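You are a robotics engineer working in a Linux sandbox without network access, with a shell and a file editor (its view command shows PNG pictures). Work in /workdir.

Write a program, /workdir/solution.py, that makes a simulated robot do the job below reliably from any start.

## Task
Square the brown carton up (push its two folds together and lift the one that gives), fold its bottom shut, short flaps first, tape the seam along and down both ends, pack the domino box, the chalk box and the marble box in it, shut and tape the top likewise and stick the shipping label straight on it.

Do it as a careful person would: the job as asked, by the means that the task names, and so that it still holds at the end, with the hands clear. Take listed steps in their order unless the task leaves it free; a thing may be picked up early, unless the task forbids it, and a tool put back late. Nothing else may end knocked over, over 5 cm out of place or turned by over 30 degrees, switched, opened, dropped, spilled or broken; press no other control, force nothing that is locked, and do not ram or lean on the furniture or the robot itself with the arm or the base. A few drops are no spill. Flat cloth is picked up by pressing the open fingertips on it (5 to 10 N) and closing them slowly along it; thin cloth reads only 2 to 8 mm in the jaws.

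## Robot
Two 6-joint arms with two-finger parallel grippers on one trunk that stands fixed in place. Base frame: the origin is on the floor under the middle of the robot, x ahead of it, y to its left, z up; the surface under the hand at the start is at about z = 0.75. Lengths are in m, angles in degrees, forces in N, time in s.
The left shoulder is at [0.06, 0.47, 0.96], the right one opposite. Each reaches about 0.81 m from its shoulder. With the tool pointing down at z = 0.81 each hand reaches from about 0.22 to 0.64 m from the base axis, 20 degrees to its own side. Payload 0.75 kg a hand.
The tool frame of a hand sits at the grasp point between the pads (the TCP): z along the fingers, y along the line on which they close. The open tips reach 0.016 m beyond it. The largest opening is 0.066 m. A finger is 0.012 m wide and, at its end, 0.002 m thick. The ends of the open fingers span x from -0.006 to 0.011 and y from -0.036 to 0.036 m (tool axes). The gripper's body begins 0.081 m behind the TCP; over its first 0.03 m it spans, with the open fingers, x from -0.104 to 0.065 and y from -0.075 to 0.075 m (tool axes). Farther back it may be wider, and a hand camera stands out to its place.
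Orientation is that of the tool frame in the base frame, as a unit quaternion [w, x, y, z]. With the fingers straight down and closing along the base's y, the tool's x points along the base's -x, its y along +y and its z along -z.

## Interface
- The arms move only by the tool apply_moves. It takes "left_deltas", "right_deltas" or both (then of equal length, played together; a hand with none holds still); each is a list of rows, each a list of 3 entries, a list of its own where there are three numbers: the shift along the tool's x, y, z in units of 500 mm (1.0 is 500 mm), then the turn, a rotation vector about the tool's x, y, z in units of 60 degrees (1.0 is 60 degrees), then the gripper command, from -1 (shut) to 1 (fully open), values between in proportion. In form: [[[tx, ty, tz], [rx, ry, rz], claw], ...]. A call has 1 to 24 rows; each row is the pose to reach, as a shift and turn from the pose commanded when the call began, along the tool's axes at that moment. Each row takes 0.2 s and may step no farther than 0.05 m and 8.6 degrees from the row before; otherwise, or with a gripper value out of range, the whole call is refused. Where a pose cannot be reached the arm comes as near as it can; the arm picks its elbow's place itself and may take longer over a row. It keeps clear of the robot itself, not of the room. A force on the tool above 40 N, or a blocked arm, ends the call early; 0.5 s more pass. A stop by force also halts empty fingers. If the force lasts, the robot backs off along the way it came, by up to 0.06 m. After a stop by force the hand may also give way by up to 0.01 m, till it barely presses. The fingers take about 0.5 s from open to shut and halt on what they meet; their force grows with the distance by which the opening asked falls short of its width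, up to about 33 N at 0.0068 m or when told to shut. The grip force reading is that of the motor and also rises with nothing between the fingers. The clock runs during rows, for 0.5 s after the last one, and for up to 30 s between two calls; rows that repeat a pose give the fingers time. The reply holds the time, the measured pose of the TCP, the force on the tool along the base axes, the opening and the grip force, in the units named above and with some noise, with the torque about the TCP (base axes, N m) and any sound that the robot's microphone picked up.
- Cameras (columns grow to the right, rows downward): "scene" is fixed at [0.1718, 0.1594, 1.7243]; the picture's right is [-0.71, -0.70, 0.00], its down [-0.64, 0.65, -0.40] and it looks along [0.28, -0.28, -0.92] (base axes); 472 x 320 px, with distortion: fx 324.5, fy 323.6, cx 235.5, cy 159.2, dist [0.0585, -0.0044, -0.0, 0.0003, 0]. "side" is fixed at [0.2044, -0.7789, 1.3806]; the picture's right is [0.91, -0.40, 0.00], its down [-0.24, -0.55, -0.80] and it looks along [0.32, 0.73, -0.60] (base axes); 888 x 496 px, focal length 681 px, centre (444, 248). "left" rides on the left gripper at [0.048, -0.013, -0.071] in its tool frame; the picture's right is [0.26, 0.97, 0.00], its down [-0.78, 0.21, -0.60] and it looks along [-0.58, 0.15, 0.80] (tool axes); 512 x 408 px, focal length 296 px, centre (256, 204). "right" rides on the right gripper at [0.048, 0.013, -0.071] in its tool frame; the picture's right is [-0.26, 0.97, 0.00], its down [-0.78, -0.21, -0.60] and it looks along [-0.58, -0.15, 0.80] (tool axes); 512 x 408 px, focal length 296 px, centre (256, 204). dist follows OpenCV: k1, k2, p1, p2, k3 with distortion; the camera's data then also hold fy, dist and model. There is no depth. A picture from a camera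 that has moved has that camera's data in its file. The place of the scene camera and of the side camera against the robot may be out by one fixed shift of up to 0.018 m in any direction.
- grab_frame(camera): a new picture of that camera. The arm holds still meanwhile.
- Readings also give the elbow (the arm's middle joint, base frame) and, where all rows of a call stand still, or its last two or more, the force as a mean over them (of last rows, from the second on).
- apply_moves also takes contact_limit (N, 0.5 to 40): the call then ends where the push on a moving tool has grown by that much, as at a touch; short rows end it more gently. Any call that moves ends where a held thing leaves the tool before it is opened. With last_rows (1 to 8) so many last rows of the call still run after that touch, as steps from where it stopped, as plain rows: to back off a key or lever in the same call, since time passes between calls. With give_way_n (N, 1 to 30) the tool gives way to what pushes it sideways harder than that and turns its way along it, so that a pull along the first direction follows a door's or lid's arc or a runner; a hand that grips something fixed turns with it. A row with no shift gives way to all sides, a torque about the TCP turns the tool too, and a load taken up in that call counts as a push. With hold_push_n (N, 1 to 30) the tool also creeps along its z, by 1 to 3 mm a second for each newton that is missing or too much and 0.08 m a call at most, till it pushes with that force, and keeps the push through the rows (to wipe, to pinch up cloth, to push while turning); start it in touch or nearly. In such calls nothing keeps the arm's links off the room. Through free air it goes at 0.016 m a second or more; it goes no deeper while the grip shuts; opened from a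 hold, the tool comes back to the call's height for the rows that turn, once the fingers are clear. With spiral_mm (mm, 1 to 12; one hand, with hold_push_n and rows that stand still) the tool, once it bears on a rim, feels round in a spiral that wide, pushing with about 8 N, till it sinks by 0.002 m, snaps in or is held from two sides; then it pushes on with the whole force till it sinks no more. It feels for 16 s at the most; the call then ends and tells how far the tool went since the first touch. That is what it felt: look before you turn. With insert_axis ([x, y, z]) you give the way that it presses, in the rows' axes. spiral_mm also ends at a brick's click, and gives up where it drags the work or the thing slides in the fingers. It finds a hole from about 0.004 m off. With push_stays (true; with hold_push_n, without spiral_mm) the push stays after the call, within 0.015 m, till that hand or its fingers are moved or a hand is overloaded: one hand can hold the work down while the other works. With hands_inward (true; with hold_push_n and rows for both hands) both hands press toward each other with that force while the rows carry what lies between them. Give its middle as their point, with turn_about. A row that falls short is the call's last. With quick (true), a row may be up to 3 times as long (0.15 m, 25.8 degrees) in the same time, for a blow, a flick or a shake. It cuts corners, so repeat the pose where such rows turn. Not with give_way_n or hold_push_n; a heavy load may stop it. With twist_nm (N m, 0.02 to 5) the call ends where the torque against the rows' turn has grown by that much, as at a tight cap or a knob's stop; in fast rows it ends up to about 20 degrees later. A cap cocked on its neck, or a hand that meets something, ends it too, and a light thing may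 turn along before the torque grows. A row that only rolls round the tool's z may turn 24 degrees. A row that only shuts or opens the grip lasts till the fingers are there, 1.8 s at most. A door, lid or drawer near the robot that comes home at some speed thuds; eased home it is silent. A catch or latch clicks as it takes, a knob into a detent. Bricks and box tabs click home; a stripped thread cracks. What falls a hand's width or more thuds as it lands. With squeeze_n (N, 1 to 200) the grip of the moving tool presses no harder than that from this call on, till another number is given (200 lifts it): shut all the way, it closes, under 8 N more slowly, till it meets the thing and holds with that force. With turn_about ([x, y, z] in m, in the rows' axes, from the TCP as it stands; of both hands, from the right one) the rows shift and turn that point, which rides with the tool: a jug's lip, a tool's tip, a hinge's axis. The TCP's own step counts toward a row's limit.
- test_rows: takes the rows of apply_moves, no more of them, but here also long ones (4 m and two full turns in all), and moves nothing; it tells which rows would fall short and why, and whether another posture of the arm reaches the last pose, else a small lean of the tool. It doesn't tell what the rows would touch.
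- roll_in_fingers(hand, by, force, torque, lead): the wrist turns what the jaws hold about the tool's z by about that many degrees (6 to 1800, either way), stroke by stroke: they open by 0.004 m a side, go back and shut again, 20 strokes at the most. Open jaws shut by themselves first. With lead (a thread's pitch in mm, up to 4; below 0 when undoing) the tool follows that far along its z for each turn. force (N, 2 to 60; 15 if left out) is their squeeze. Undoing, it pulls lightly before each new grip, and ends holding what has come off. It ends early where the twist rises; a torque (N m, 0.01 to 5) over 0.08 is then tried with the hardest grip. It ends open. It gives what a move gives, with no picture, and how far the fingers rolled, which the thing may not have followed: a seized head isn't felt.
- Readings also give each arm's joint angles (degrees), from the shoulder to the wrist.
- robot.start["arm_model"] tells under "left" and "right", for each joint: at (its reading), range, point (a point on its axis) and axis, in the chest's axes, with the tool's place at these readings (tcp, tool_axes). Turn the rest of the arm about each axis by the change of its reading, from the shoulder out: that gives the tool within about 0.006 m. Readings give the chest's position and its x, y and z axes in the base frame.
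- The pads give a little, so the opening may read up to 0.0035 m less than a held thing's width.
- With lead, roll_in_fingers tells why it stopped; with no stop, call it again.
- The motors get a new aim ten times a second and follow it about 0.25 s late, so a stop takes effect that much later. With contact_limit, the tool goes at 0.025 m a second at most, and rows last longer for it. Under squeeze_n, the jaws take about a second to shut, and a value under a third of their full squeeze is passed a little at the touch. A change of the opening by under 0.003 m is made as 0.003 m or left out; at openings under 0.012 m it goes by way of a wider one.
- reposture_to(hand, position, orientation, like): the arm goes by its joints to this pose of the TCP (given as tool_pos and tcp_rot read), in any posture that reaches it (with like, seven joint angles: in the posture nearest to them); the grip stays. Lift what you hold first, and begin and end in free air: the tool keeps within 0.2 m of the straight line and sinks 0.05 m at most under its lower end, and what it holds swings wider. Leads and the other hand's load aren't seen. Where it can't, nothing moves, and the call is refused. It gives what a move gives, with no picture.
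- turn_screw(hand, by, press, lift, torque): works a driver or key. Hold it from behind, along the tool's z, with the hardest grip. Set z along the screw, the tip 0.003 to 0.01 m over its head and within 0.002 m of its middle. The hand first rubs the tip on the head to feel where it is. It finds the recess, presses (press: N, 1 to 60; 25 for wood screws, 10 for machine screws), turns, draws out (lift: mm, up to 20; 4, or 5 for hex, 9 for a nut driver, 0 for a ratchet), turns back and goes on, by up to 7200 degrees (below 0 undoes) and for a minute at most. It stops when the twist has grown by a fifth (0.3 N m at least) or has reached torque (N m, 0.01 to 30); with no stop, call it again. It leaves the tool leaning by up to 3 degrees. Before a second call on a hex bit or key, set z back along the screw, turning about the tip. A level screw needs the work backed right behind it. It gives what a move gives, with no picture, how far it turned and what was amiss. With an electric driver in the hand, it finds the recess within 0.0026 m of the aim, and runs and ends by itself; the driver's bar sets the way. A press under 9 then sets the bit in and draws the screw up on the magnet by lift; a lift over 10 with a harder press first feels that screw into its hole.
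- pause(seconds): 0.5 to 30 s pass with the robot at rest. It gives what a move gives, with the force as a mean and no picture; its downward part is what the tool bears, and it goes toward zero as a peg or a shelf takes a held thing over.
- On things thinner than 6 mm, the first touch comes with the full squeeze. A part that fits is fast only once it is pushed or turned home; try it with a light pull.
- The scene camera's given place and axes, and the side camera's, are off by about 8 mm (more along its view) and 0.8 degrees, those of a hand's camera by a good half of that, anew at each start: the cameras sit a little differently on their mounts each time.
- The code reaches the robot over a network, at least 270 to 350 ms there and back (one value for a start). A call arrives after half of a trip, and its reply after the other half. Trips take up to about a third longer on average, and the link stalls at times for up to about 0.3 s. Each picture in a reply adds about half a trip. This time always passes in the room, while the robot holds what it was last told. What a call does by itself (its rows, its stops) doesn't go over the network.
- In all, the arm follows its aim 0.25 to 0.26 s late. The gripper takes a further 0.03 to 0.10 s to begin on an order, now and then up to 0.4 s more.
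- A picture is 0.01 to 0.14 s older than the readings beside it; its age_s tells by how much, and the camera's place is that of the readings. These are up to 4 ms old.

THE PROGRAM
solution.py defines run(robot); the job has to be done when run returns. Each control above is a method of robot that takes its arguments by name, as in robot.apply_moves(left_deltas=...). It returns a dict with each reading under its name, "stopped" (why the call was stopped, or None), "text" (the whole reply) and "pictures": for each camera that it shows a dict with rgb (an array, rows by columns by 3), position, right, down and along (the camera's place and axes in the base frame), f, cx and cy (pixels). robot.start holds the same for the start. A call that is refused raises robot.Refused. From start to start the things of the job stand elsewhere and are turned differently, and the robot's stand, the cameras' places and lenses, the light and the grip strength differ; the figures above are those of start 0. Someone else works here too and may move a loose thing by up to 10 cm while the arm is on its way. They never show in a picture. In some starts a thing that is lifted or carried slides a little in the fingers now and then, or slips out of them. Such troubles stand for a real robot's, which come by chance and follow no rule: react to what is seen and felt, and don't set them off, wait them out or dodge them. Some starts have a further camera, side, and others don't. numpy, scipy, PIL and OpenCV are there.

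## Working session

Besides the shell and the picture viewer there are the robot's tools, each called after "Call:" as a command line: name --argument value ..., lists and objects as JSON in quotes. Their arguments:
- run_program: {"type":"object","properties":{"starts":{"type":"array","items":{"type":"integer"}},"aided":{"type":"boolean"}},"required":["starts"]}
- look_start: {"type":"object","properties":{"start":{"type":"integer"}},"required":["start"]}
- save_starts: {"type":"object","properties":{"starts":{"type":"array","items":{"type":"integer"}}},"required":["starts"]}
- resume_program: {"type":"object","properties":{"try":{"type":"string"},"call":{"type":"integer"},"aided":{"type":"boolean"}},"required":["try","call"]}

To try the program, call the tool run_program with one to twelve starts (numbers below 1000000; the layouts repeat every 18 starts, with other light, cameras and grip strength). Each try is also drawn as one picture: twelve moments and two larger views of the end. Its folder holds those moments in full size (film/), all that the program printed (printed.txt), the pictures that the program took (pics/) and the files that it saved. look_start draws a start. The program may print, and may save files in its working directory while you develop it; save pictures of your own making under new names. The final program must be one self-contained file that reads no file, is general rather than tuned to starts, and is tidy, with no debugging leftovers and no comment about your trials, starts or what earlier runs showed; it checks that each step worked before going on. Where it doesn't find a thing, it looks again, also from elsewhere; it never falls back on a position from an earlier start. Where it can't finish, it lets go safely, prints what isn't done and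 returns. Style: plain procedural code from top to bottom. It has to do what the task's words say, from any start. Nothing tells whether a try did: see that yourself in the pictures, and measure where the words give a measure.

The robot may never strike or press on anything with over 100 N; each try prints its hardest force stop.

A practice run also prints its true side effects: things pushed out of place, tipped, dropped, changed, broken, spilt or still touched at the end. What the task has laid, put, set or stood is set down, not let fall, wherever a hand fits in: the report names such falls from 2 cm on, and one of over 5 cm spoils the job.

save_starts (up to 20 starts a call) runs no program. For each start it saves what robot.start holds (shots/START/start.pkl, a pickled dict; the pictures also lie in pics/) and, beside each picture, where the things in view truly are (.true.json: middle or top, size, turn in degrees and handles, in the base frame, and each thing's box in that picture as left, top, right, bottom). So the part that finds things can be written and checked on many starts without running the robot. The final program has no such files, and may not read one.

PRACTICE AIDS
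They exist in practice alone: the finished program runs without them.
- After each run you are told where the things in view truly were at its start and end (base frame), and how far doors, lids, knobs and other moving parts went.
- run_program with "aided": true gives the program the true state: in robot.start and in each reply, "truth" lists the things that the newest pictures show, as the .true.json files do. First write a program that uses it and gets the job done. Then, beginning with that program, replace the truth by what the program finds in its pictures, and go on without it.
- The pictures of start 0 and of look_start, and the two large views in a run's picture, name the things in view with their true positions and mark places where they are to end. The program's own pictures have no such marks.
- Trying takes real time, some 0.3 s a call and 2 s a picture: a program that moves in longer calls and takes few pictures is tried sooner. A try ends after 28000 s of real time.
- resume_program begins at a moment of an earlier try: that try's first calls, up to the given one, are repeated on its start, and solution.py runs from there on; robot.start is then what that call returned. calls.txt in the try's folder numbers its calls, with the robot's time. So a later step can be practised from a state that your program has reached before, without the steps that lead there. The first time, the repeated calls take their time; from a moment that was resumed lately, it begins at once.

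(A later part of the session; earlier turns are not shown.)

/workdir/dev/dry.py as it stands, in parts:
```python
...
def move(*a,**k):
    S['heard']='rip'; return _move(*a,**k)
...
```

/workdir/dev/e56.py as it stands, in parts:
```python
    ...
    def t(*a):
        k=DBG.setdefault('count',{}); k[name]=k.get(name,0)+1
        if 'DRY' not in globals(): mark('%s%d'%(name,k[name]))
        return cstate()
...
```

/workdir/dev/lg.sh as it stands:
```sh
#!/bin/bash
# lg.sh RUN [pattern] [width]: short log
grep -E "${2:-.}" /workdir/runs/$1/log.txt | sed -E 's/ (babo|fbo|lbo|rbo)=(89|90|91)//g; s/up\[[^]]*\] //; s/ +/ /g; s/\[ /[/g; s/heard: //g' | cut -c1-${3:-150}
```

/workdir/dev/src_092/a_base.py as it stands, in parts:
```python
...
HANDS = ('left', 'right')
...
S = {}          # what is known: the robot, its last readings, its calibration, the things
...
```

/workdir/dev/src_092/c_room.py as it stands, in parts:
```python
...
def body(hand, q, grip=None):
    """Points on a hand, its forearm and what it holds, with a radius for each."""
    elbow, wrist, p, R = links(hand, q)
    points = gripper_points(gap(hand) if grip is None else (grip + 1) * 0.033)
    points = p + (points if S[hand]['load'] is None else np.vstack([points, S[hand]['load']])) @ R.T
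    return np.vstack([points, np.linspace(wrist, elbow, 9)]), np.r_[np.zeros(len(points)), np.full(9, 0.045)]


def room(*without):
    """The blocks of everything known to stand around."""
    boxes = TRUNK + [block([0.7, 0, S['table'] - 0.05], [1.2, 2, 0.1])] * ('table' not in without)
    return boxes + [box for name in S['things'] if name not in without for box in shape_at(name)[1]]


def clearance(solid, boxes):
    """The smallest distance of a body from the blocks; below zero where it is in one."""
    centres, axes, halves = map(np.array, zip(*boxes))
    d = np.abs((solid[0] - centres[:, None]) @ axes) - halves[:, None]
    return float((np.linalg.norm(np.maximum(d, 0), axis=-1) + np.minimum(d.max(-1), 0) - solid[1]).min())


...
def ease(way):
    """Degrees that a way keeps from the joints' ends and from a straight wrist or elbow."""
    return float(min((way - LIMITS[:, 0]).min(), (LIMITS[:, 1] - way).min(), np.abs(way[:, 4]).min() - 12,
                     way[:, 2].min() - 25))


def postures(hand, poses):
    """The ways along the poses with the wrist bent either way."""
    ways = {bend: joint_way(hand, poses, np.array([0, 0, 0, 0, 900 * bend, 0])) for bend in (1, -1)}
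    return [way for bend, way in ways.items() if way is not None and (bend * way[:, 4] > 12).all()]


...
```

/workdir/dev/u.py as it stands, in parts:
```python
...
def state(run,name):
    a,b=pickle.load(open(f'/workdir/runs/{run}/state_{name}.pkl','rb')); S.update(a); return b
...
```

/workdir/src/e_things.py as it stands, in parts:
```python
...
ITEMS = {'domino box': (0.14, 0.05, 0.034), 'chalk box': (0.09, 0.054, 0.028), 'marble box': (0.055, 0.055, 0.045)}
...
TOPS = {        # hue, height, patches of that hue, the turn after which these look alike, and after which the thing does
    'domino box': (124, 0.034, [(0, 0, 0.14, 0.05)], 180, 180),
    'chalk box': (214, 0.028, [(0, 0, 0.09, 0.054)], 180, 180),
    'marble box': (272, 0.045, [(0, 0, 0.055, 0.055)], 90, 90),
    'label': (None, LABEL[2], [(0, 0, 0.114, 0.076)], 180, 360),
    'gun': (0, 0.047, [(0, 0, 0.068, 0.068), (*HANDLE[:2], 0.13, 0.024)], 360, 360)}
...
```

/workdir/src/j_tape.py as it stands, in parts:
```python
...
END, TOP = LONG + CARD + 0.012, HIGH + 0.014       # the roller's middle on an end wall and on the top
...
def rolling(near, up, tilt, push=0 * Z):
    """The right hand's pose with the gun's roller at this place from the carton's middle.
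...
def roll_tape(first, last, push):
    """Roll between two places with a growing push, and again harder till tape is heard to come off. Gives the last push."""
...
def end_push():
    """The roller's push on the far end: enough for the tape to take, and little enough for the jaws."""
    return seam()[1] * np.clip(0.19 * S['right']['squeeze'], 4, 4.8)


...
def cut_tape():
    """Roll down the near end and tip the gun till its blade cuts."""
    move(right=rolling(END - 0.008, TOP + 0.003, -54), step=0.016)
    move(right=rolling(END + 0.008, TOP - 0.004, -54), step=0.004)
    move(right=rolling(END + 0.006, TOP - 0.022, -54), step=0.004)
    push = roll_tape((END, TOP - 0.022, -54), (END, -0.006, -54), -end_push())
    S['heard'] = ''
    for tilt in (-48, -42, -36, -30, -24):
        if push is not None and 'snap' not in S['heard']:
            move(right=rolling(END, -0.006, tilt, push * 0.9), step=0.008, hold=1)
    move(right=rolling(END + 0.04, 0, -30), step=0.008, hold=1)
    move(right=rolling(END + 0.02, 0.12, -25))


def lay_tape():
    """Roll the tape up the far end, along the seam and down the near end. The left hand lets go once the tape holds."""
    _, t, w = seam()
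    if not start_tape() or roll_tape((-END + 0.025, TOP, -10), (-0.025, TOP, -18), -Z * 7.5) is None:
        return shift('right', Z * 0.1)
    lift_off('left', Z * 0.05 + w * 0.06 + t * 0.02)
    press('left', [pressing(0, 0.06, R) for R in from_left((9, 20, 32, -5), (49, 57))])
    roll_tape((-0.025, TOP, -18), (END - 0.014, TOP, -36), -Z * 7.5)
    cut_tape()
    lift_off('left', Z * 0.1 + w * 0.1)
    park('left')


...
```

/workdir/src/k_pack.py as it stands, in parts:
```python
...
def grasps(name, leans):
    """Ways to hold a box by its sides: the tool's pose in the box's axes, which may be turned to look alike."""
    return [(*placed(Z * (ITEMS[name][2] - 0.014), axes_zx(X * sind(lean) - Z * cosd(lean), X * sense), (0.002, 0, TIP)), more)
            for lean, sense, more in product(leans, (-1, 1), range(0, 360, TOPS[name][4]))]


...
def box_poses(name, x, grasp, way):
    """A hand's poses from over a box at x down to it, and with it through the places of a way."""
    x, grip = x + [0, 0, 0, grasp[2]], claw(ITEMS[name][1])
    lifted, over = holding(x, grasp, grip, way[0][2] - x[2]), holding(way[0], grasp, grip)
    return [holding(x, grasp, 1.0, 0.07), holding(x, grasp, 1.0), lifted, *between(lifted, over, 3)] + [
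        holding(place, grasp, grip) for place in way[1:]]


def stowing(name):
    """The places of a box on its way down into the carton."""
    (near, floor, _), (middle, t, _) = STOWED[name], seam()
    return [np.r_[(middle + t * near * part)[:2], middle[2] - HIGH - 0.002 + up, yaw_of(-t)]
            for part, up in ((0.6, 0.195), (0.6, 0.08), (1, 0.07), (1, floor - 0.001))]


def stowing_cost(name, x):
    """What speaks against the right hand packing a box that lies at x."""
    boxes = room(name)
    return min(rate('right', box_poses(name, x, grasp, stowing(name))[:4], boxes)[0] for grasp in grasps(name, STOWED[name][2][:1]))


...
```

```bash
cd /workdir && python - <<'EOF'
import re
p='src/j_tape.py'; s=open(p).read()
s=s.replace('''    """Roll down the near end and tip the gun till its blade cuts."""
    move(right=rolling(END - 0.008, TOP + 0.003, -54), step=0.016)
    move(right=rolling(END + 0.008, TOP - 0.004, -54), step=0.004)
    move(right=rolling(END + 0.006, TOP - 0.022, -54), step=0.004)
    push = roll_tape((END, TOP - 0.022, -54), (END, -0.006, -54), -end_push())
''','''    """Lead the tape round the near corner, roll down that end and tip the gun till its blade cuts."""
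    move(right=rolling(END - 0.008, TOP + 0.006, -54), step=0.016)
    move(right=rolling(END + 0.018, TOP, -54), step=0.008)
    move(right=rolling(END + 0.014, TOP - 0.036, -54), step=0.008, hold=1)
    push = roll_tape((END, TOP - 0.035, -54), (END, -0.008, -54), -end_push())
''')
s=s.replace("move(right=rolling(END, -0.006, tilt, push * 0.9)","move(right=rolling(END, -0.008, tilt, push * 0.9)")
s=s.replace("(END - 0.014, TOP, -36), -Z * 7.5)","(END - 0.019, TOP, -36), -Z * 7.5)")
open(p,'w').write(s)
EOF
cat dev/u.py; cat dev/q14.py; cat runs/095_start8/marks.txt; bash dev/lg.sh 095_start8 . 170 | tail -12; bash dev/tr.sh 095_start8 290 340 120
```

```text
import os,sys
for f in sorted(os.listdir('/workdir/src')):
    if f.endswith('.py') and f[0]!='z': exec(open('/workdir/src/'+f).read())
import pickle,glob
np.set_printoptions(precision=4, suppress=True, linewidth=170)
def A(*v): return np.array(v,float)
def shots_of(run): return [pickle.load(open(f,'rb')) for f in sorted(glob.glob(f'/workdir/runs/{run}/shot_*.pkl'))]
def state(run,name):
    a,b=pickle.load(open(f'/workdir/runs/{run}/state_{name}.pkl','rb')); S.update(a); return b
def rect(s,O,a,b,na,nb,res):
    i,j=np.meshgrid(np.arange(na),np.arange(nb)); m=project(s,O+i[...,None]*res*a+j[...,None]*res*b).astype(np.float32)
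    return cv2.remap(s['rgb'],m[...,0],m[...,1],cv2.INTER_CUBIC)
def save(ims,cols=None,name='a'):
    cols=cols or len(ims); H=max(i.shape[0] for i in ims); W=max(i.shape[1] for i in ims); M=np.zeros(((len(ims)+cols-1)//cols*H,cols*W,3),np.uint8)
    for k,i in enumerate(ims):
        if i.ndim==2: i=np.dstack([i]*3)
        M[k//cols*H:k//cols*H+i.shape[0],k%cols*W:k%cols*W+i.shape[1]]=i
    cv2.imwrite(f'/workdir/v/{name}.png',M[:,:,::-1])
import json
def layout(k):
    T={}
    for f in sorted(glob.glob(f'/workdir/shots/{k}/pics/*.true.json')):
        for t in json.load(open(f))['things']: T.setdefault(t['name'],t)
    return T
def draw(shot,shapes,others=(),scale=1.0,mask=True):
    im=shot['rgb'].copy()
    if mask: im[free_view(shot)==0]//=2
    im=cv2.resize(im,None,fx=scale,fy=scale,interpolation=cv2.INTER_CUBIC)
    for sh,col in zip(shapes,[(255,0,255),(0,255,255),(255,255,0),(0,0,255)]*5):
        for a,b in (project(shot,sh[0][in_sight(shot,sh,others)])+.5)*scale-.5:
            if max(abs(a).max(),abs(b).max())<3000: cv2.line(im,tuple((a*16).astype(int)),tuple(((a+(b-a)*.5)*16).astype(int)),col,1,cv2.LINE_AA,4)
    return im
def finger_masks(s):
    p,R=s['tool']; f=FINGER+[0,s['gap']/2,0]; return [p+f@R.T,p+(f*[1,-1,1])@R.T]
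exec(open('/workdir/dev/u.py').read())
import sys
for arg in sys.argv[1:]:
    S.clear(); state(*arg.split(':')); S['bare']=np.minimum(S['bare'],np.maximum(CELLS[...,0]-S['things']['stand'][0]+TABLE_BEFORE_STAND,0))
    S['things']['carton']=pack_spot(); note_flaps(left=-28,right=-28); S['read']={'left_finger_gap':.066,'right_finger_gap':.066}
    for h in HANDS: S[h]['aim']=PARKED[h]
    print(arg,S['things']['carton'][:2])
    for name in ITEMS:
        boxes, ways = room(name, 'table'), []
        for x, y, yaw in product(np.arange(0.24, 0.49, 0.03), np.arange(-0.12, 0.09, 0.02), range(-90, 90, 30)):
            place = np.array([x, y, S['table'] - 0.001, yaw]); points = model_of(name)(place)[0][:, 0]
            if bare_round(points).min() > 0.01 and clearance((points, 0), boxes) > 0.025:
                ways.append((stowing_cost(name, place), [place + [0, 0, 0.075, 0], place]))
        ways=[w for w in ways if w[0]<3]; out=[]
        for hand,lean in product(HANDS,(0,14,28,38)):
            try:
                o,w=choose(hand,[(c,(g,way)) for c,way in ways for g in grasps(name,[lean])],lambda o:box_poses(name,S['things'][name],*o),room(name)); out.append('%s%d:%.1f'%(hand[0],lean,rate(hand,box_poses(name,S['things'][name],*o),room(name))[0]+stowing_cost(name,o[1][-1])))
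            except Failed: pass
        print('  ',name,np.round(S['things'][name],2),'direct %.1f'%stowing_cost(name,S['things'][name]),len(ways),out); del S['things'][name]
survey1 38 t 53 cpu 22
square_up1 100 t 229 cpu 39
stand_carton1 118 t 267 cpu 42
stand_on_flaps1 118 t 267 cpu 42
fold_short_flaps1 127 t 292 cpu 43
fold_long_flaps1 161 t 365 cpu 44
take_gun1 177 t 409 cpu 45
put_gun_back1 218 t 512 cpu 48
close_end1 230 t 535 cpu 50
stand_carton2 270 t 623 cpu 57
turn_over1 270 t 623 cpu 57
failed 337 t 769 cpu 68
218 put_gun_back [392 -158 874] [-24 0 0 95 90 90 90 90] C[389 -157 876] y-24.3 th89
227 tape_shown [77, 77, 85]
230 tape_shown [60, 57, 55]
230 tape_shown [56, 54, 55, 54, 55, 56, 45, 46, 45, 45, 45, 45, 46, 45, 47, 48, 47, 48, 50, 53, 54]
230 taped True
230 close_end [391 -158 876] [-24 0 0 95 90 90 90 90] C[389 -156 876] y-24.4 th89
270 stand_carton [396 -241 804] [4 0 0 89 1 0 1 1] C[397 -241 802] y3.6 th89
270 turn_over [396 -241 804] [4 0 0 89 1 0 1 1] C[397 -241 802] y3.6 th89
293 set_box ('left', 'domino box')
312 set_box ('right', 'domino box')
327 set_box ('left', 'chalk box')
337 still_there chalk box
290 t=671 fill>gpack>hand_overg>set_box L [345 -26 858] e[-1 2 -2] F[-6 11 -1] g49.2 | C[397 -237 802] y3.5 up[0 90 0] t
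291 t=674 fill>gpack>hand_overg>set_box L [345 -27 786] e[-1 1 1] F[0 0 10] g49.4 | C[397 -237 802] y3.5 up[0 90 0] th89
292 t=676 fill>gpack>hand_overg>set_box>set_grip L [345 -27 784] e[0 1 -1] F[-3 5 2] g61.4 | C[397 -237 802] y3.5 up[0 9
293 t=678 fill>gpack>hand_overg>set_box L [345 -28 861] e[0 0 1] F[-1 1 -4] g61.4 | C[397 -237 802] y3.5 up[0 90 0] th89
294 t=682 fill>gpack>stowpick_box>reach_formake_room>park>travel L [278 365 1007] e[0 -4 0] F[4 -3 2] g61.4 | C[397 -237
295 t=686 fill>gpack>stowpick_box>reach_for>travel R [344 -29 857] e[-1 -1 2] F[-5 -7 1] g65.8 | C[397 -237 802] y3.5 up
298 t=689 fill>gpack>stow>pick_box R [344 -27 817] e[0 0 2] F[1 2 3] g65.8 | C[397 -237 802] y3.5 up[0 90 0] th89 babo=9
299 t=691 fill>gpack>stow>pick_box R [344 -26 787] e[0 1 2] F[0 2 2] g65.8 | C[397 -237 802] y3.5 up[0 90 0] th89 babo=9
300 t=693 fill>gpack>stowpick_box>set_grip R [344 -26 785] e[0 0 0] F[0 -1 6] g49.2 | C[397 -237 802] y3.5 up[0 90 0] th
301 t=699 fill>gpack>stowpick_box>carry R [379 -236 979] e[0 1 -3] F[7 5 -1] g49.2 | C[397 -237 802] y3.5 up[0 90 0] th8
302 t=702 fill>gpack>stowsee_carton>look>travel L [292 -36 1024] e[2 -1 0] F[-4 8 -2] g66.0 | C[397 -237 802] y3.5 up[0 
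305 t=706 fill>gpack>stowg>set_box R [379 -237 980] e[0 0 -3] F[2 2 -4] g49.2 | C[397 -237 802] y3.5 up[0 90 0] th89 bab
306 t=708 fill>gpack>stowg>set_box R [380 -238 868] e[0 -1 0] F[0 1 1] g49.2 | C[397 -237 802] y3.5 up[0 90 0] th89 babo
307 t=710 fill>gpack>stowg>set_box R [366 -238 855] e[-1 0 -2] F[7 4 -5] g49.2 | C[397 -237 802] y3.5 up[0 90 0] th89 ba
308 t=713 fill>gpack>stowg>set_box R [367 -236 794] e[1 2 0] F[1 1 2] g49.2 | C[397 -237 802] y3.5 up[0 90 0] th89 babo=
309 t=714 fill>gpack>stowg>set_box>set_grip R [367 -237 794] e[1 2 0] F[-1 -1 0] g61.2 | C[397 -237 802] y3.5 up[0 90 0]
310 t=716 fill>gpack>stowg>set_box R [367 -239 855] e[0 0 -2] F[0 0 -4] g61.2 | C[397 -237 802] y3.5 up[0 90 0] th89 bab
311 t=717 fill>gpack>stowg>set_box R [379 -237 869] e[0 0 2] F[-3 -2 -1] g61.2 | C[397 -237 802] y3.5 up[0 90 0] th89 ba
312 t=719 fill>gpack>stowg>set_box R [379 -236 981] e[0 1 -2] F[0 1 -5] g61.2 | C[397 -237 802] y3.5 up[0 90 0] th89 bab
317 t=729 fill>gpack>hand_overpick_box>reach_for>travel L [457 220 856] e[0 1 1] F[0 0 1] g66.0 | C[397 -237 802] y3.5 u
320 t=732 fill>gpack>hand_over>pick_box L [458 220 817] e[1 2 1] F[2 0 3] g66.0 | C[397 -237 802] y3.5 up[0 90 0] th89 b
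321 t=734 fill>gpack>hand_over>pick_box L [458 220 786] e[0 1 0] F[1 0 2] g66.0 | C[397 -237 802] y3.5 up[0 90 0] th89 b
322 t=736 fill>gpack>hand_overpick_box>set_grip L [457 219 785] e[0 0 -1] F[-5 3 4] g53.8 | C[397 -237 802] y3.5 up[0 90
323 t=740 fill>gpack>hand_overpick_box>carry L [329 -20 852] e[1 1 -2] F[-5 11 -2] g53.8 | C[397 -237 802] y3.5 up[0 90 
324 t=742 fill>gpack>hand_overg>set_box L [328 -19 850] e[0 1 -4] F[6 -11 -2] g53.8 | C[397 -237 802] y3.5 up[0 90 0] th
325 t=745 fill>gpack>hand_overg>set_box L [328 -21 779] e[0 0 0] F[1 -4 9] g53.8 | C[397 -237 802] y3.5 up[0 90 0] th89 
326 t=746 fill>gpack>hand_overg>set_box>set_grip L [327 -21 777] e[-1 0 -2] F[3 -5 -2] g64.8 | C[397 -237 802] y3.5 up[0
327 t=748 fill>gpack>hand_overg>set_box L [327 -21 857] e[-1 0 3] F[0 0 -3] g64.8 | C[397 -237 802] y3.5 up[0 90 0] th89
328 t=753 fill>gpack>stowpick_box>reach_formake_room>park>travel L [280 368 1005] e[2 0 -2] F[5 -3 3] g64.8 | C[397 -237
329 t=756 fill>gpack>stowpick_box>reach_for>travel R [333 -21 850] e[1 -1 1] F[-4 -8 0] g66.0 | C[397 -237 802] y3.5 up[
332 t=762 fill>gpack>stowpick_box>reach_forg>still_therefind>look>travel L [179 62 932] e[0 0 2] F[-2 5 1] g64.8 | C[397
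335 t=767 fill>gpack>stowpick_box>reach_forg>still_therefind>look>travel R [321 -39 947] e[1 0 0] F[2 3 -3] g66.0 | C[39
338 t=772 let_go>lift_off L [178 62 989] e[-1 0 -1] F[0 0 -5] g64.8 | C[397 -237 802] y3.5 up[0 90 0] th89 babo=90 bat=-
339 t=775 park>travel L [279 367 1006] e[1 -2 0] F[5 -3 1] g64.8 | C[397 -237 802] y3.5 up[0 90 0] th89 babo=90 bat=-30 
340 t=778 let_go>lift_off R [321 -40 1006] e[1 -1 -1] F[0 -1 -2] g66.0 | C[397 -237 802] y3.5 up[0 90 0] th89 babo=90 ba
```

```bash
cd /workdir && cat > dev/q15.py <<'EOF'
exec(open('/workdir/dev/u.py').read())
D=state('095_start8','failed')
print({k:np.round(v,3) for k,v in S['things'].items()}); print(D['T']['white chalk box'] if 'white chalk box' in D['T'] else [ (k,v['centre'],v['yaw']) for k,v in D['T'].items() if 'box' in k])
name='chalk box'; x=S['things'][name]
print(ITEMS,TOPS, stowing_cost(name,x))
for hand in HANDS:
  for lean in (0,8,14,28):
    for g in grasps(name,[lean]):
        P=box_poses(name,x,g,stowing(name))
        out=[]
        for n in (3,4,len(P)):
            ws=postures(hand,P[:n]); out.append([ (round(ease(w)),round(1000*min(clearance(body(hand,q,t[2]),room(name)) for q,t in zip(w,P)))) for w in ws])
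        print(hand,lean,g[2],np.sign(g[1][0,0]),out)
EOF
python dev/q15.py 2>&1 | cut -c1-400; grep -n "ITEMS\b" src/e_things.py | head; cat src/e_things.py
```

```text
{'domino box': array([ 0.366, -0.236,  0.758,  3.988]), 'chalk box': array([ 0.314, -0.077,  0.749, 15.42 ]), 'marble box': array([0.461, 0.332, 0.756, 9.035]), 'label': array([0.582, 0.248, 0.757, 0.864]), 'stand': array([ 0.71 , -0.122,  0.75 ,  4.644]), 'carton': array([  0.397,  -0.236,   0.804,   3.768,   0.   ,   0.   ,  88.891,   1.466,  -0.321, -30.   , -32.924,  90.   ,  90.   ,  90.   , 
[('domino box', [0.367, -0.237, 0.774], -176.0), ('chalk box', [0.315, -0.076, 0.764], -165.0), ('marble box', [0.464, 0.331, 0.778], -81.0)]
{'domino box': (0.14, 0.05, 0.034), 'chalk box': (0.09, 0.054, 0.028), 'marble box': (0.055, 0.055, 0.045)} {'domino box': (124, 0.034, [(0, 0, 0.14, 0.05)], 180, 180), 'chalk box': (214, 0.028, [(0, 0, 0.09, 0.054)], 180, 180), 'marble box': (272, 0.045, [(0, 0, 0.055, 0.055)], 90, 90), 'label': (None, np.float64(0.075), [(0, 0, 0.114, 0.076)], 180, 360), 'gun': (0, 0.047, [(0, 0, 0.068, 0.068), 
left 0 0 -1.0 [[], [], []]
left 0 180 -1.0 [[], [], []]
left 0 0 1.0 [[], [], []]
left 0 180 1.0 [[], [], []]
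left 8 0 -1.0 [[], [], []]
left 8 180 -1.0 [[], [], []]
left 8 0 1.0 [[], [], []]
left 8 180 1.0 [[], [], []]
left 14 0 -1.0 [[], [], []]
left 14 180 -1.0 [[], [], []]
left 14 0 1.0 [[], [], []]
left 14 180 1.0 [[], [], []]
left 28 0 -1.0 [[], [], []]
left 28 180 -1.0 [[], [], []]
left 28 0 1.0 [[], [], []]
left 28 180 1.0 [[], [], []]
right 0 0 -1.0 [[(32, -2)], [(32, -2)], [(32, -2)]]
right 0 180 -1.0 [[(33, -1)], [], []]
right 0 0 1.0 [[(33, -1)], [(33, -1)], [(28, -1)]]
right 0 180 1.0 [[(32, -2)], [(32, -2)], [(28, -2)]]
right 8 0 -1.0 [[(32, -2)], [(32, -2)], [(27, -2)]]
right 8 180 -1.0 [[(29, -1)], [], []]
right 8 0 1.0 [[(31, -1)], [(31, -1)], [(27, -1)]]
right 8 180 1.0 [[(28, 0)], [(28, 0)], [(27, 0)]]
right 14 0 -1.0 [[(26, -1)], [(26, -1)], [(21, -1)]]
right 14 180 -1.0 [[(26, 1)], [], []]
right 14 0 1.0 [[(26, -1), (6, -1)], [(26, -1), (6, -1)], [(21, -1), (5, -1)]]
right 14 180 1.0 [[(25, 2)], [(25, 2)], [(21, 0)]]
right 28 0 -1.0 [[(18, -1)], [(18, -1)], [(12, -1)]]
right 28 180 -1.0 [[(11, 3)], [], []]
right 28 0 1.0 [[(18, -21)], [(18, -21)], [(12, -21)]]
right 28 180 1.0 [[(11, 1)], [(11, 1)], [(11, 1)]]
8:ITEMS = {'domino box': (0.14, 0.05, 0.034), 'chalk box': (0.09, 0.054, 0.028), 'marble box': (0.055, 0.055, 0.045)}
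17:SHAPES = {name: shape_of([block(Z * size[2] / 2, size)]) for name, size in ITEMS.items()}


# ---------------------------------------------------------------- the things of the job

BOARD = 0.006       # the thickness of the boards that things lie on
TABLE_BEFORE_STAND = 0.44       # how far the table reaches toward the robot from the leaflet's stand
WOOD = 32           # the hue of the table and of card
ITEMS = {'domino box': (0.14, 0.05, 0.034), 'chalk box': (0.09, 0.054, 0.028), 'marble box': (0.055, 0.055, 0.045)}
LABEL = np.array([0.057, 0.038, 0.075])         # half its length, half its width, its height on the feeder
ROLL, ROLLER, HANDLE = np.array([[0, 0, 0.029], [0.104, -0.06, 0.029], [-0.127, -0.0255, 0.029]])      # on the lying gun


def rectangle(x0, x1, y0, y1, z):
    return line_edges((x0, y0, z), (x1, y0, z), (x1, y1, z), (x0, y1, z), (x0, y0, z))


SHAPES = {name: shape_of([block(Z * size[2] / 2, size)]) for name, size in ITEMS.items()}
SHAPES['label'] = (np.concatenate([rectangle(-LABEL[0], LABEL[0], -LABEL[1], LABEL[1], LABEL[2]),
                                   rectangle(-0.024, 0.082, -0.057, 0.057, 0.073)[::2]]
                                  + [line_edges((x, y * 0.039, 0.074), (x, y * 0.049, 0.074))
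                                     for x in (-0.0325, -0.025) for y in (1, -1)]),
                   [block([0.03, 0, 0.0365], [0.106, 0.116, 0.073]), block([-0.028, 0, 0.072], [0.058, 0.076, 0.002])])
SHAPES['gun'] = (np.concatenate([block_edges(block(HANDLE, [0.13, 0.0215, 0.027])), ring_edges(ROLL + Z * 0.023, 0.0545, 24),
                                 ring_edges(ROLL + Z * 0.023, 0.038, 20), ring_edges(ROLLER + Z * 0.023, 0.013, 8)]),
                 [block(HANDLE, [0.13, 0.0215, 0.027]), block(ROLLER - Z * 0.004, [0.026, 0.026, 0.05])]
                 + [block(ROLL - Z * 0.004, [0.1, 0.042, 0.05], about_z(a)) for a in (0, 45, 90, 135)])
SHAPES['stand'] = shape_of([block(about_y(30) @ [0.002, 0, 0.1535], [0.004, 0.425, 0.307], about_y(30))])
TOPS = {        # hue, height, patches of that hue, the turn after which these look alike, and after which the thing does
    'domino box': (124, 0.034, [(0, 0, 0.14, 0.05)], 180, 180),
    'chalk box': (214, 0.028, [(0, 0, 0.09, 0.054)], 180, 180),
    'marble box': (272, 0.045, [(0, 0, 0.055, 0.055)], 90, 90),
    'label': (None, LABEL[2], [(0, 0, 0.114, 0.076)], 180, 360),
    'gun': (0, 0.047, [(0, 0, 0.068, 0.068), (*HANDLE[:2], 0.13, 0.024)], 360, 360)}

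# A thing's place is (x, y, z, yaw). The carton's goes on: pitch, roll, the angle between its walls, and the
# angles of its flaps (near, far, left, right; upper end first), counted inward from straight.
YAW, PITCH, TILT, SHEAR, NEAR, FAR, LEFT, RIGHT = range(3, 11)
LONG, WIDE, HIGH, FLAP, CARD = 0.11, 0.075, 0.0505, 0.075, 0.0035        # the first three are halves


def carton_axes(x):
    return about_z(x[YAW]) @ about_y(x[PITCH]) @ turn(X * x[TILT])


def carton_blocks(x):
    """Four walls and eight flaps about the carton's middle, with x along the long walls and z along the folds."""
    side = heading(180 - x[SHEAR])
    out = np.cross(side, Z)
    walls, flaps = [], []
    for end in (1, -1):
        for middle, normal, half, high in ((-X * LONG, -out, WIDE, HIGH - CARD), (X * LONG, out, WIDE, HIGH - CARD),
                                           (side * WIDE, Y, LONG, HIGH), (-side * WIDE, -Y, LONG, HIGH)):
            middle, along, angle = middle + normal * CARD / 2, np.cross(Z, normal), x[NEAR + len(flaps)]
            way = end * Z * cosd(angle) - normal * sind(angle)
            flaps.append(block(middle + end * Z * high + way * FLAP / 2, [CARD, 2 * half - 0.003, FLAP],
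                               np.column_stack([np.cross(along, way), along, way])))
            walls.append(block(middle, [CARD, 2 * half, 2 * high], np.column_stack([normal, along, Z])))
    return walls[:4] + flaps


def model_of(name):
    """The function that gives a thing's shape from its place."""
    if name == 'carton':
        return lambda x: moved(shape_of(carton_blocks(x)), x[:3], carton_axes(x))
    return lambda x: moved(SHAPES[name], x[:3], about_z(x[YAW]))


def shape_at(name):
    return model_of(name)(S['things'][name])


def others_than(name):
    return [box for other in S['things'] if other != name for box in shape_at(other)[1]]


def best_fit(name, shots, guesses, steps):
    """The fit with most edge strength from several guesses: place, mean strength, total strength."""
    model, others = model_of(name), others_than(name)
    fits = [refine(best_shots(shots, model(guess), 6), model, guess, steps, others, (3, 1.6)) for guess in guesses]
    if not fits:
        return None, 0, 0
    x = max(fits, key=lambda fit: fit[1] * fit[2])[0]
    return refine(best_shots(shots, model(x), 6), model, x, steps, others, (1.6, 1.2, 0.9))


def locate(name, shots):
    """Find a box, the label or the gun in pictures. True, with its place noted, if it is there."""
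    hue, top, patches, alike, same = TOPS[name]
    z = S['things'][name][2] if name in S['things'] else S['table'] + BOARD
    model, guesses = model_of(name), []
    for x, y, yaw in colour_places(shots, hue, z + top, patches, range(0, alike, 10), 3):
        for guess in np.array([[x, y, z, yaw + more] for more in range(0, same, alike)]):
            guesses += edge_places(best_shots(shots, model(guess), 4), model, guess, guess[YAW] + np.arange(-24, 25, 4), 0.008, 2)
    x, strength, total = best_fit(name, shots, guesses, [0.001, 0.001, 0.0005, 0.8])
    if strength > 1.9 and total > 30:
        S['things'][name] = x
        return True
    return False
```

```bash
cd /workdir && for r in runs/0{77,84,86,87,95}_*; do echo "$r: $(grep still_there $r/log.txt | tr '\n' ';') last $(tail -1 $r/marks.txt)"; done; cat dev/dry.py | head -70; cat dev/all.txt
```

```text
runs/077_start0:  last failed 121 t 266 cpu 60
runs/077_start1: 376 still_there marble box;447 still_there gun; last failed 584 t 1345 cpu 79
runs/077_start3: 78 still_there carton; last failed 111 t 258 cpu 29
runs/084_start13: 181 still_there carton;195 still_there carton;252 still_there carton; last failed 269 t 514 cpu 60
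runs/084_start17: 525 still_there gun; last close_end2 584 t 1298 cpu 73
runs/084_start5:  last failed 97 t 194 cpu 38
runs/084_start9: 259 still_there carton;270 still_there carton;281 still_there carton;419 still_there marble box; last close_end2 544 t 1215 cpu 88
runs/086_start0: 265 still_there carton;274 still_there carton;283 still_there carton; last close_end2 539 t 1251 cpu 83
runs/086_start1: 237 still_there carton;247 still_there carton;256 still_there carton;456 still_there gun; last close_end2 516 t 1154 cpu 77
runs/086_start3: 453 still_there gun; last close_end2 516 t 1195 cpu 75
runs/086_start5:  last failed 95 t 205 cpu 38
runs/087_start20: 348 still_there chalk box;575 still_there gun; last close_end2 638 t 1447 cpu 98
runs/087_start22:  last failed 212 t 470 cpu 44
runs/087_start23:  last failed 361 t 783 cpu 79
runs/087_start24: 215 still_there gun;268 still_there gun;321 still_there gun; last failed 362 t 822 cpu 65
runs/087_start25: 253 still_there gun;305 still_there gun;362 still_there gun; last failed 403 t 942 cpu 71
runs/095_start10: 132 still_there carton;589 still_there gun; last close_end2 654 t 1460 cpu 104
runs/095_start11:  last failed 473 t 1086 cpu 69
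runs/095_start12: 262 still_there gun; last failed 489 t 1106 cpu 73
runs/095_start8: 337 still_there chalk box; last failed 337 t 769 cpu 68
# dry.py eN.py run:mark [run:mark ...] [-v] : runs stages() of an experiment on a kinematic mock
import sys,os,traceback,builtins
exec(open('/workdir/dev/u.py').read())
os.makedirs('/tmp/dry',exist_ok=True); os.chdir('/tmp/dry')
exec(open('/workdir/dev/dbg.py').read()); exec(open('/workdir/dev/'+sys.argv[1]).read())
V='-v' in sys.argv; say=builtins.print
def where(): return '>'.join('%s:%d'%(x.name,x.lineno) for x in traceback.extract_stack()[:-2] if x.filename=='<string>' and x.name not in('<module>','follow','move','sweep','shift','swing_joints','stages','travel','move_exactly'))
def play(tracks,**o):
    worst={}; q5=99; lim=99; parts={n:shape_at(n)[1] for n in S['things'] if n!='carton' and n not in IGNORE}; parts['trunk']=TRUNK
    for k in range(max(map(len,tracks.values()))):
        for h,tr in tracks.items(): S[h]['aim'],S[h]['grip'],S[h]['push']=tr[min(k,len(tr)-1)]
        B={h:body(h,S[h]['aim'],S[h]['grip']) for h in HANDS}
        for h in tracks:
            q=S[h]['aim']; q5=min(q5,abs(q[4])); lim=min(lim,(q-LIMITS[:,0]).min(),(LIMITS[:,1]-q).min(),q[2]-20)
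            for n,b in parts.items(): worst[h[0]+':'+n]=min(worst.get(h[0]+':'+n,9),clearance(B[h],b))
        worst['arms']=min(worst.get('arms',9),apart(*B.values()))
    DBG['t']=DBG.get('t',0)+max(map(len,tracks.values()))*.2+1
    bad=' '.join('%s=%.0f'%(k,v*1000) for k,v in worst.items() if v<0.012)+(' q5=%.0f'%q5 if q5<17 and 'travel' not in str(traceback.extract_stack()) else '')+(' lim=%.0f'%lim if lim<6 else '')
    flip=len(tracks)==1 and 'swing_joints' in str(traceback.extract_stack()) and q5<17
    if flip and not V and bad.strip().startswith('q5'): return True
    if 'worst' in DBG:
        for k,v in [(k,v*1000) for k,v in worst.items()]+[('q5',99 if flip else q5),('lim',lim)]:
            if v<DBG['worst'].get(k,(25,))[0]: DBG['worst'][k]=(v,where().split('>')[-1])
    elif bad.strip() or V: say('   ',where(),bad,[np.round(S[h]['aim']).astype(int).tolist() for h in tracks])
    return True
IGNORE=set()
def call(n,**k): return S['read']
GRASP=float(os.environ.get('GRASP',33))
_move=move
def move(*a,**k):
    S['heard']='rip'; return _move(*a,**k)
def joints(h): return S[h]['aim']
def gap(h): return (S[h]['grip']+1)*.033
def sync(h): pass
def reposture(h,q,c): S[h]["aim"]=q
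def picture(h): return None
def see_carton_again(shots): pass
def see_carton(hands=HANDS,*a,**k):
    for hand in hands: look(hand,points_of('carton')[::6],0.4,32,unit([-0.3,-SIDE[hand],0]))
def locate(name,shots): return True
rep=side=scene=mark=lambda *a,**k:None
if os.path.exists('/workdir/dev/mocks.py'): exec(open('/workdir/dev/mocks.py').read())
for arg in sys.argv[2:]:
    if arg[0]=='-': continue
    r,m=arg.split(':'); S.clear(); state(r,m); patch_view(); S['bare']=np.minimum(S['bare'],np.maximum(CELLS[...,0]-S['things']['stand'][0]+TABLE_BEFORE_STAND,0)); S['read']=dict(S.get('read',{}),right_grasp_force=GRASP); DBG['t']=0; t0=time.process_time(); say(r)
    try: stages(); say('    ok, robot time %.0f cpu %.0f'%(DBG['t'],time.process_time()-t0))
    except Failed as e: say('    FAILED',[(x.name,x.lineno) for x in traceback.extract_tb(e.__traceback__)][2:],e)
009_start0:survey 009_start1:survey 060_start2:survey 060_start3:survey 060_start4:survey 060_start5:survey 060_start6:survey 009_start7:survey 060_start8:survey 084_start9:survey1 084_start13:survey1 084_start17:survey1
```

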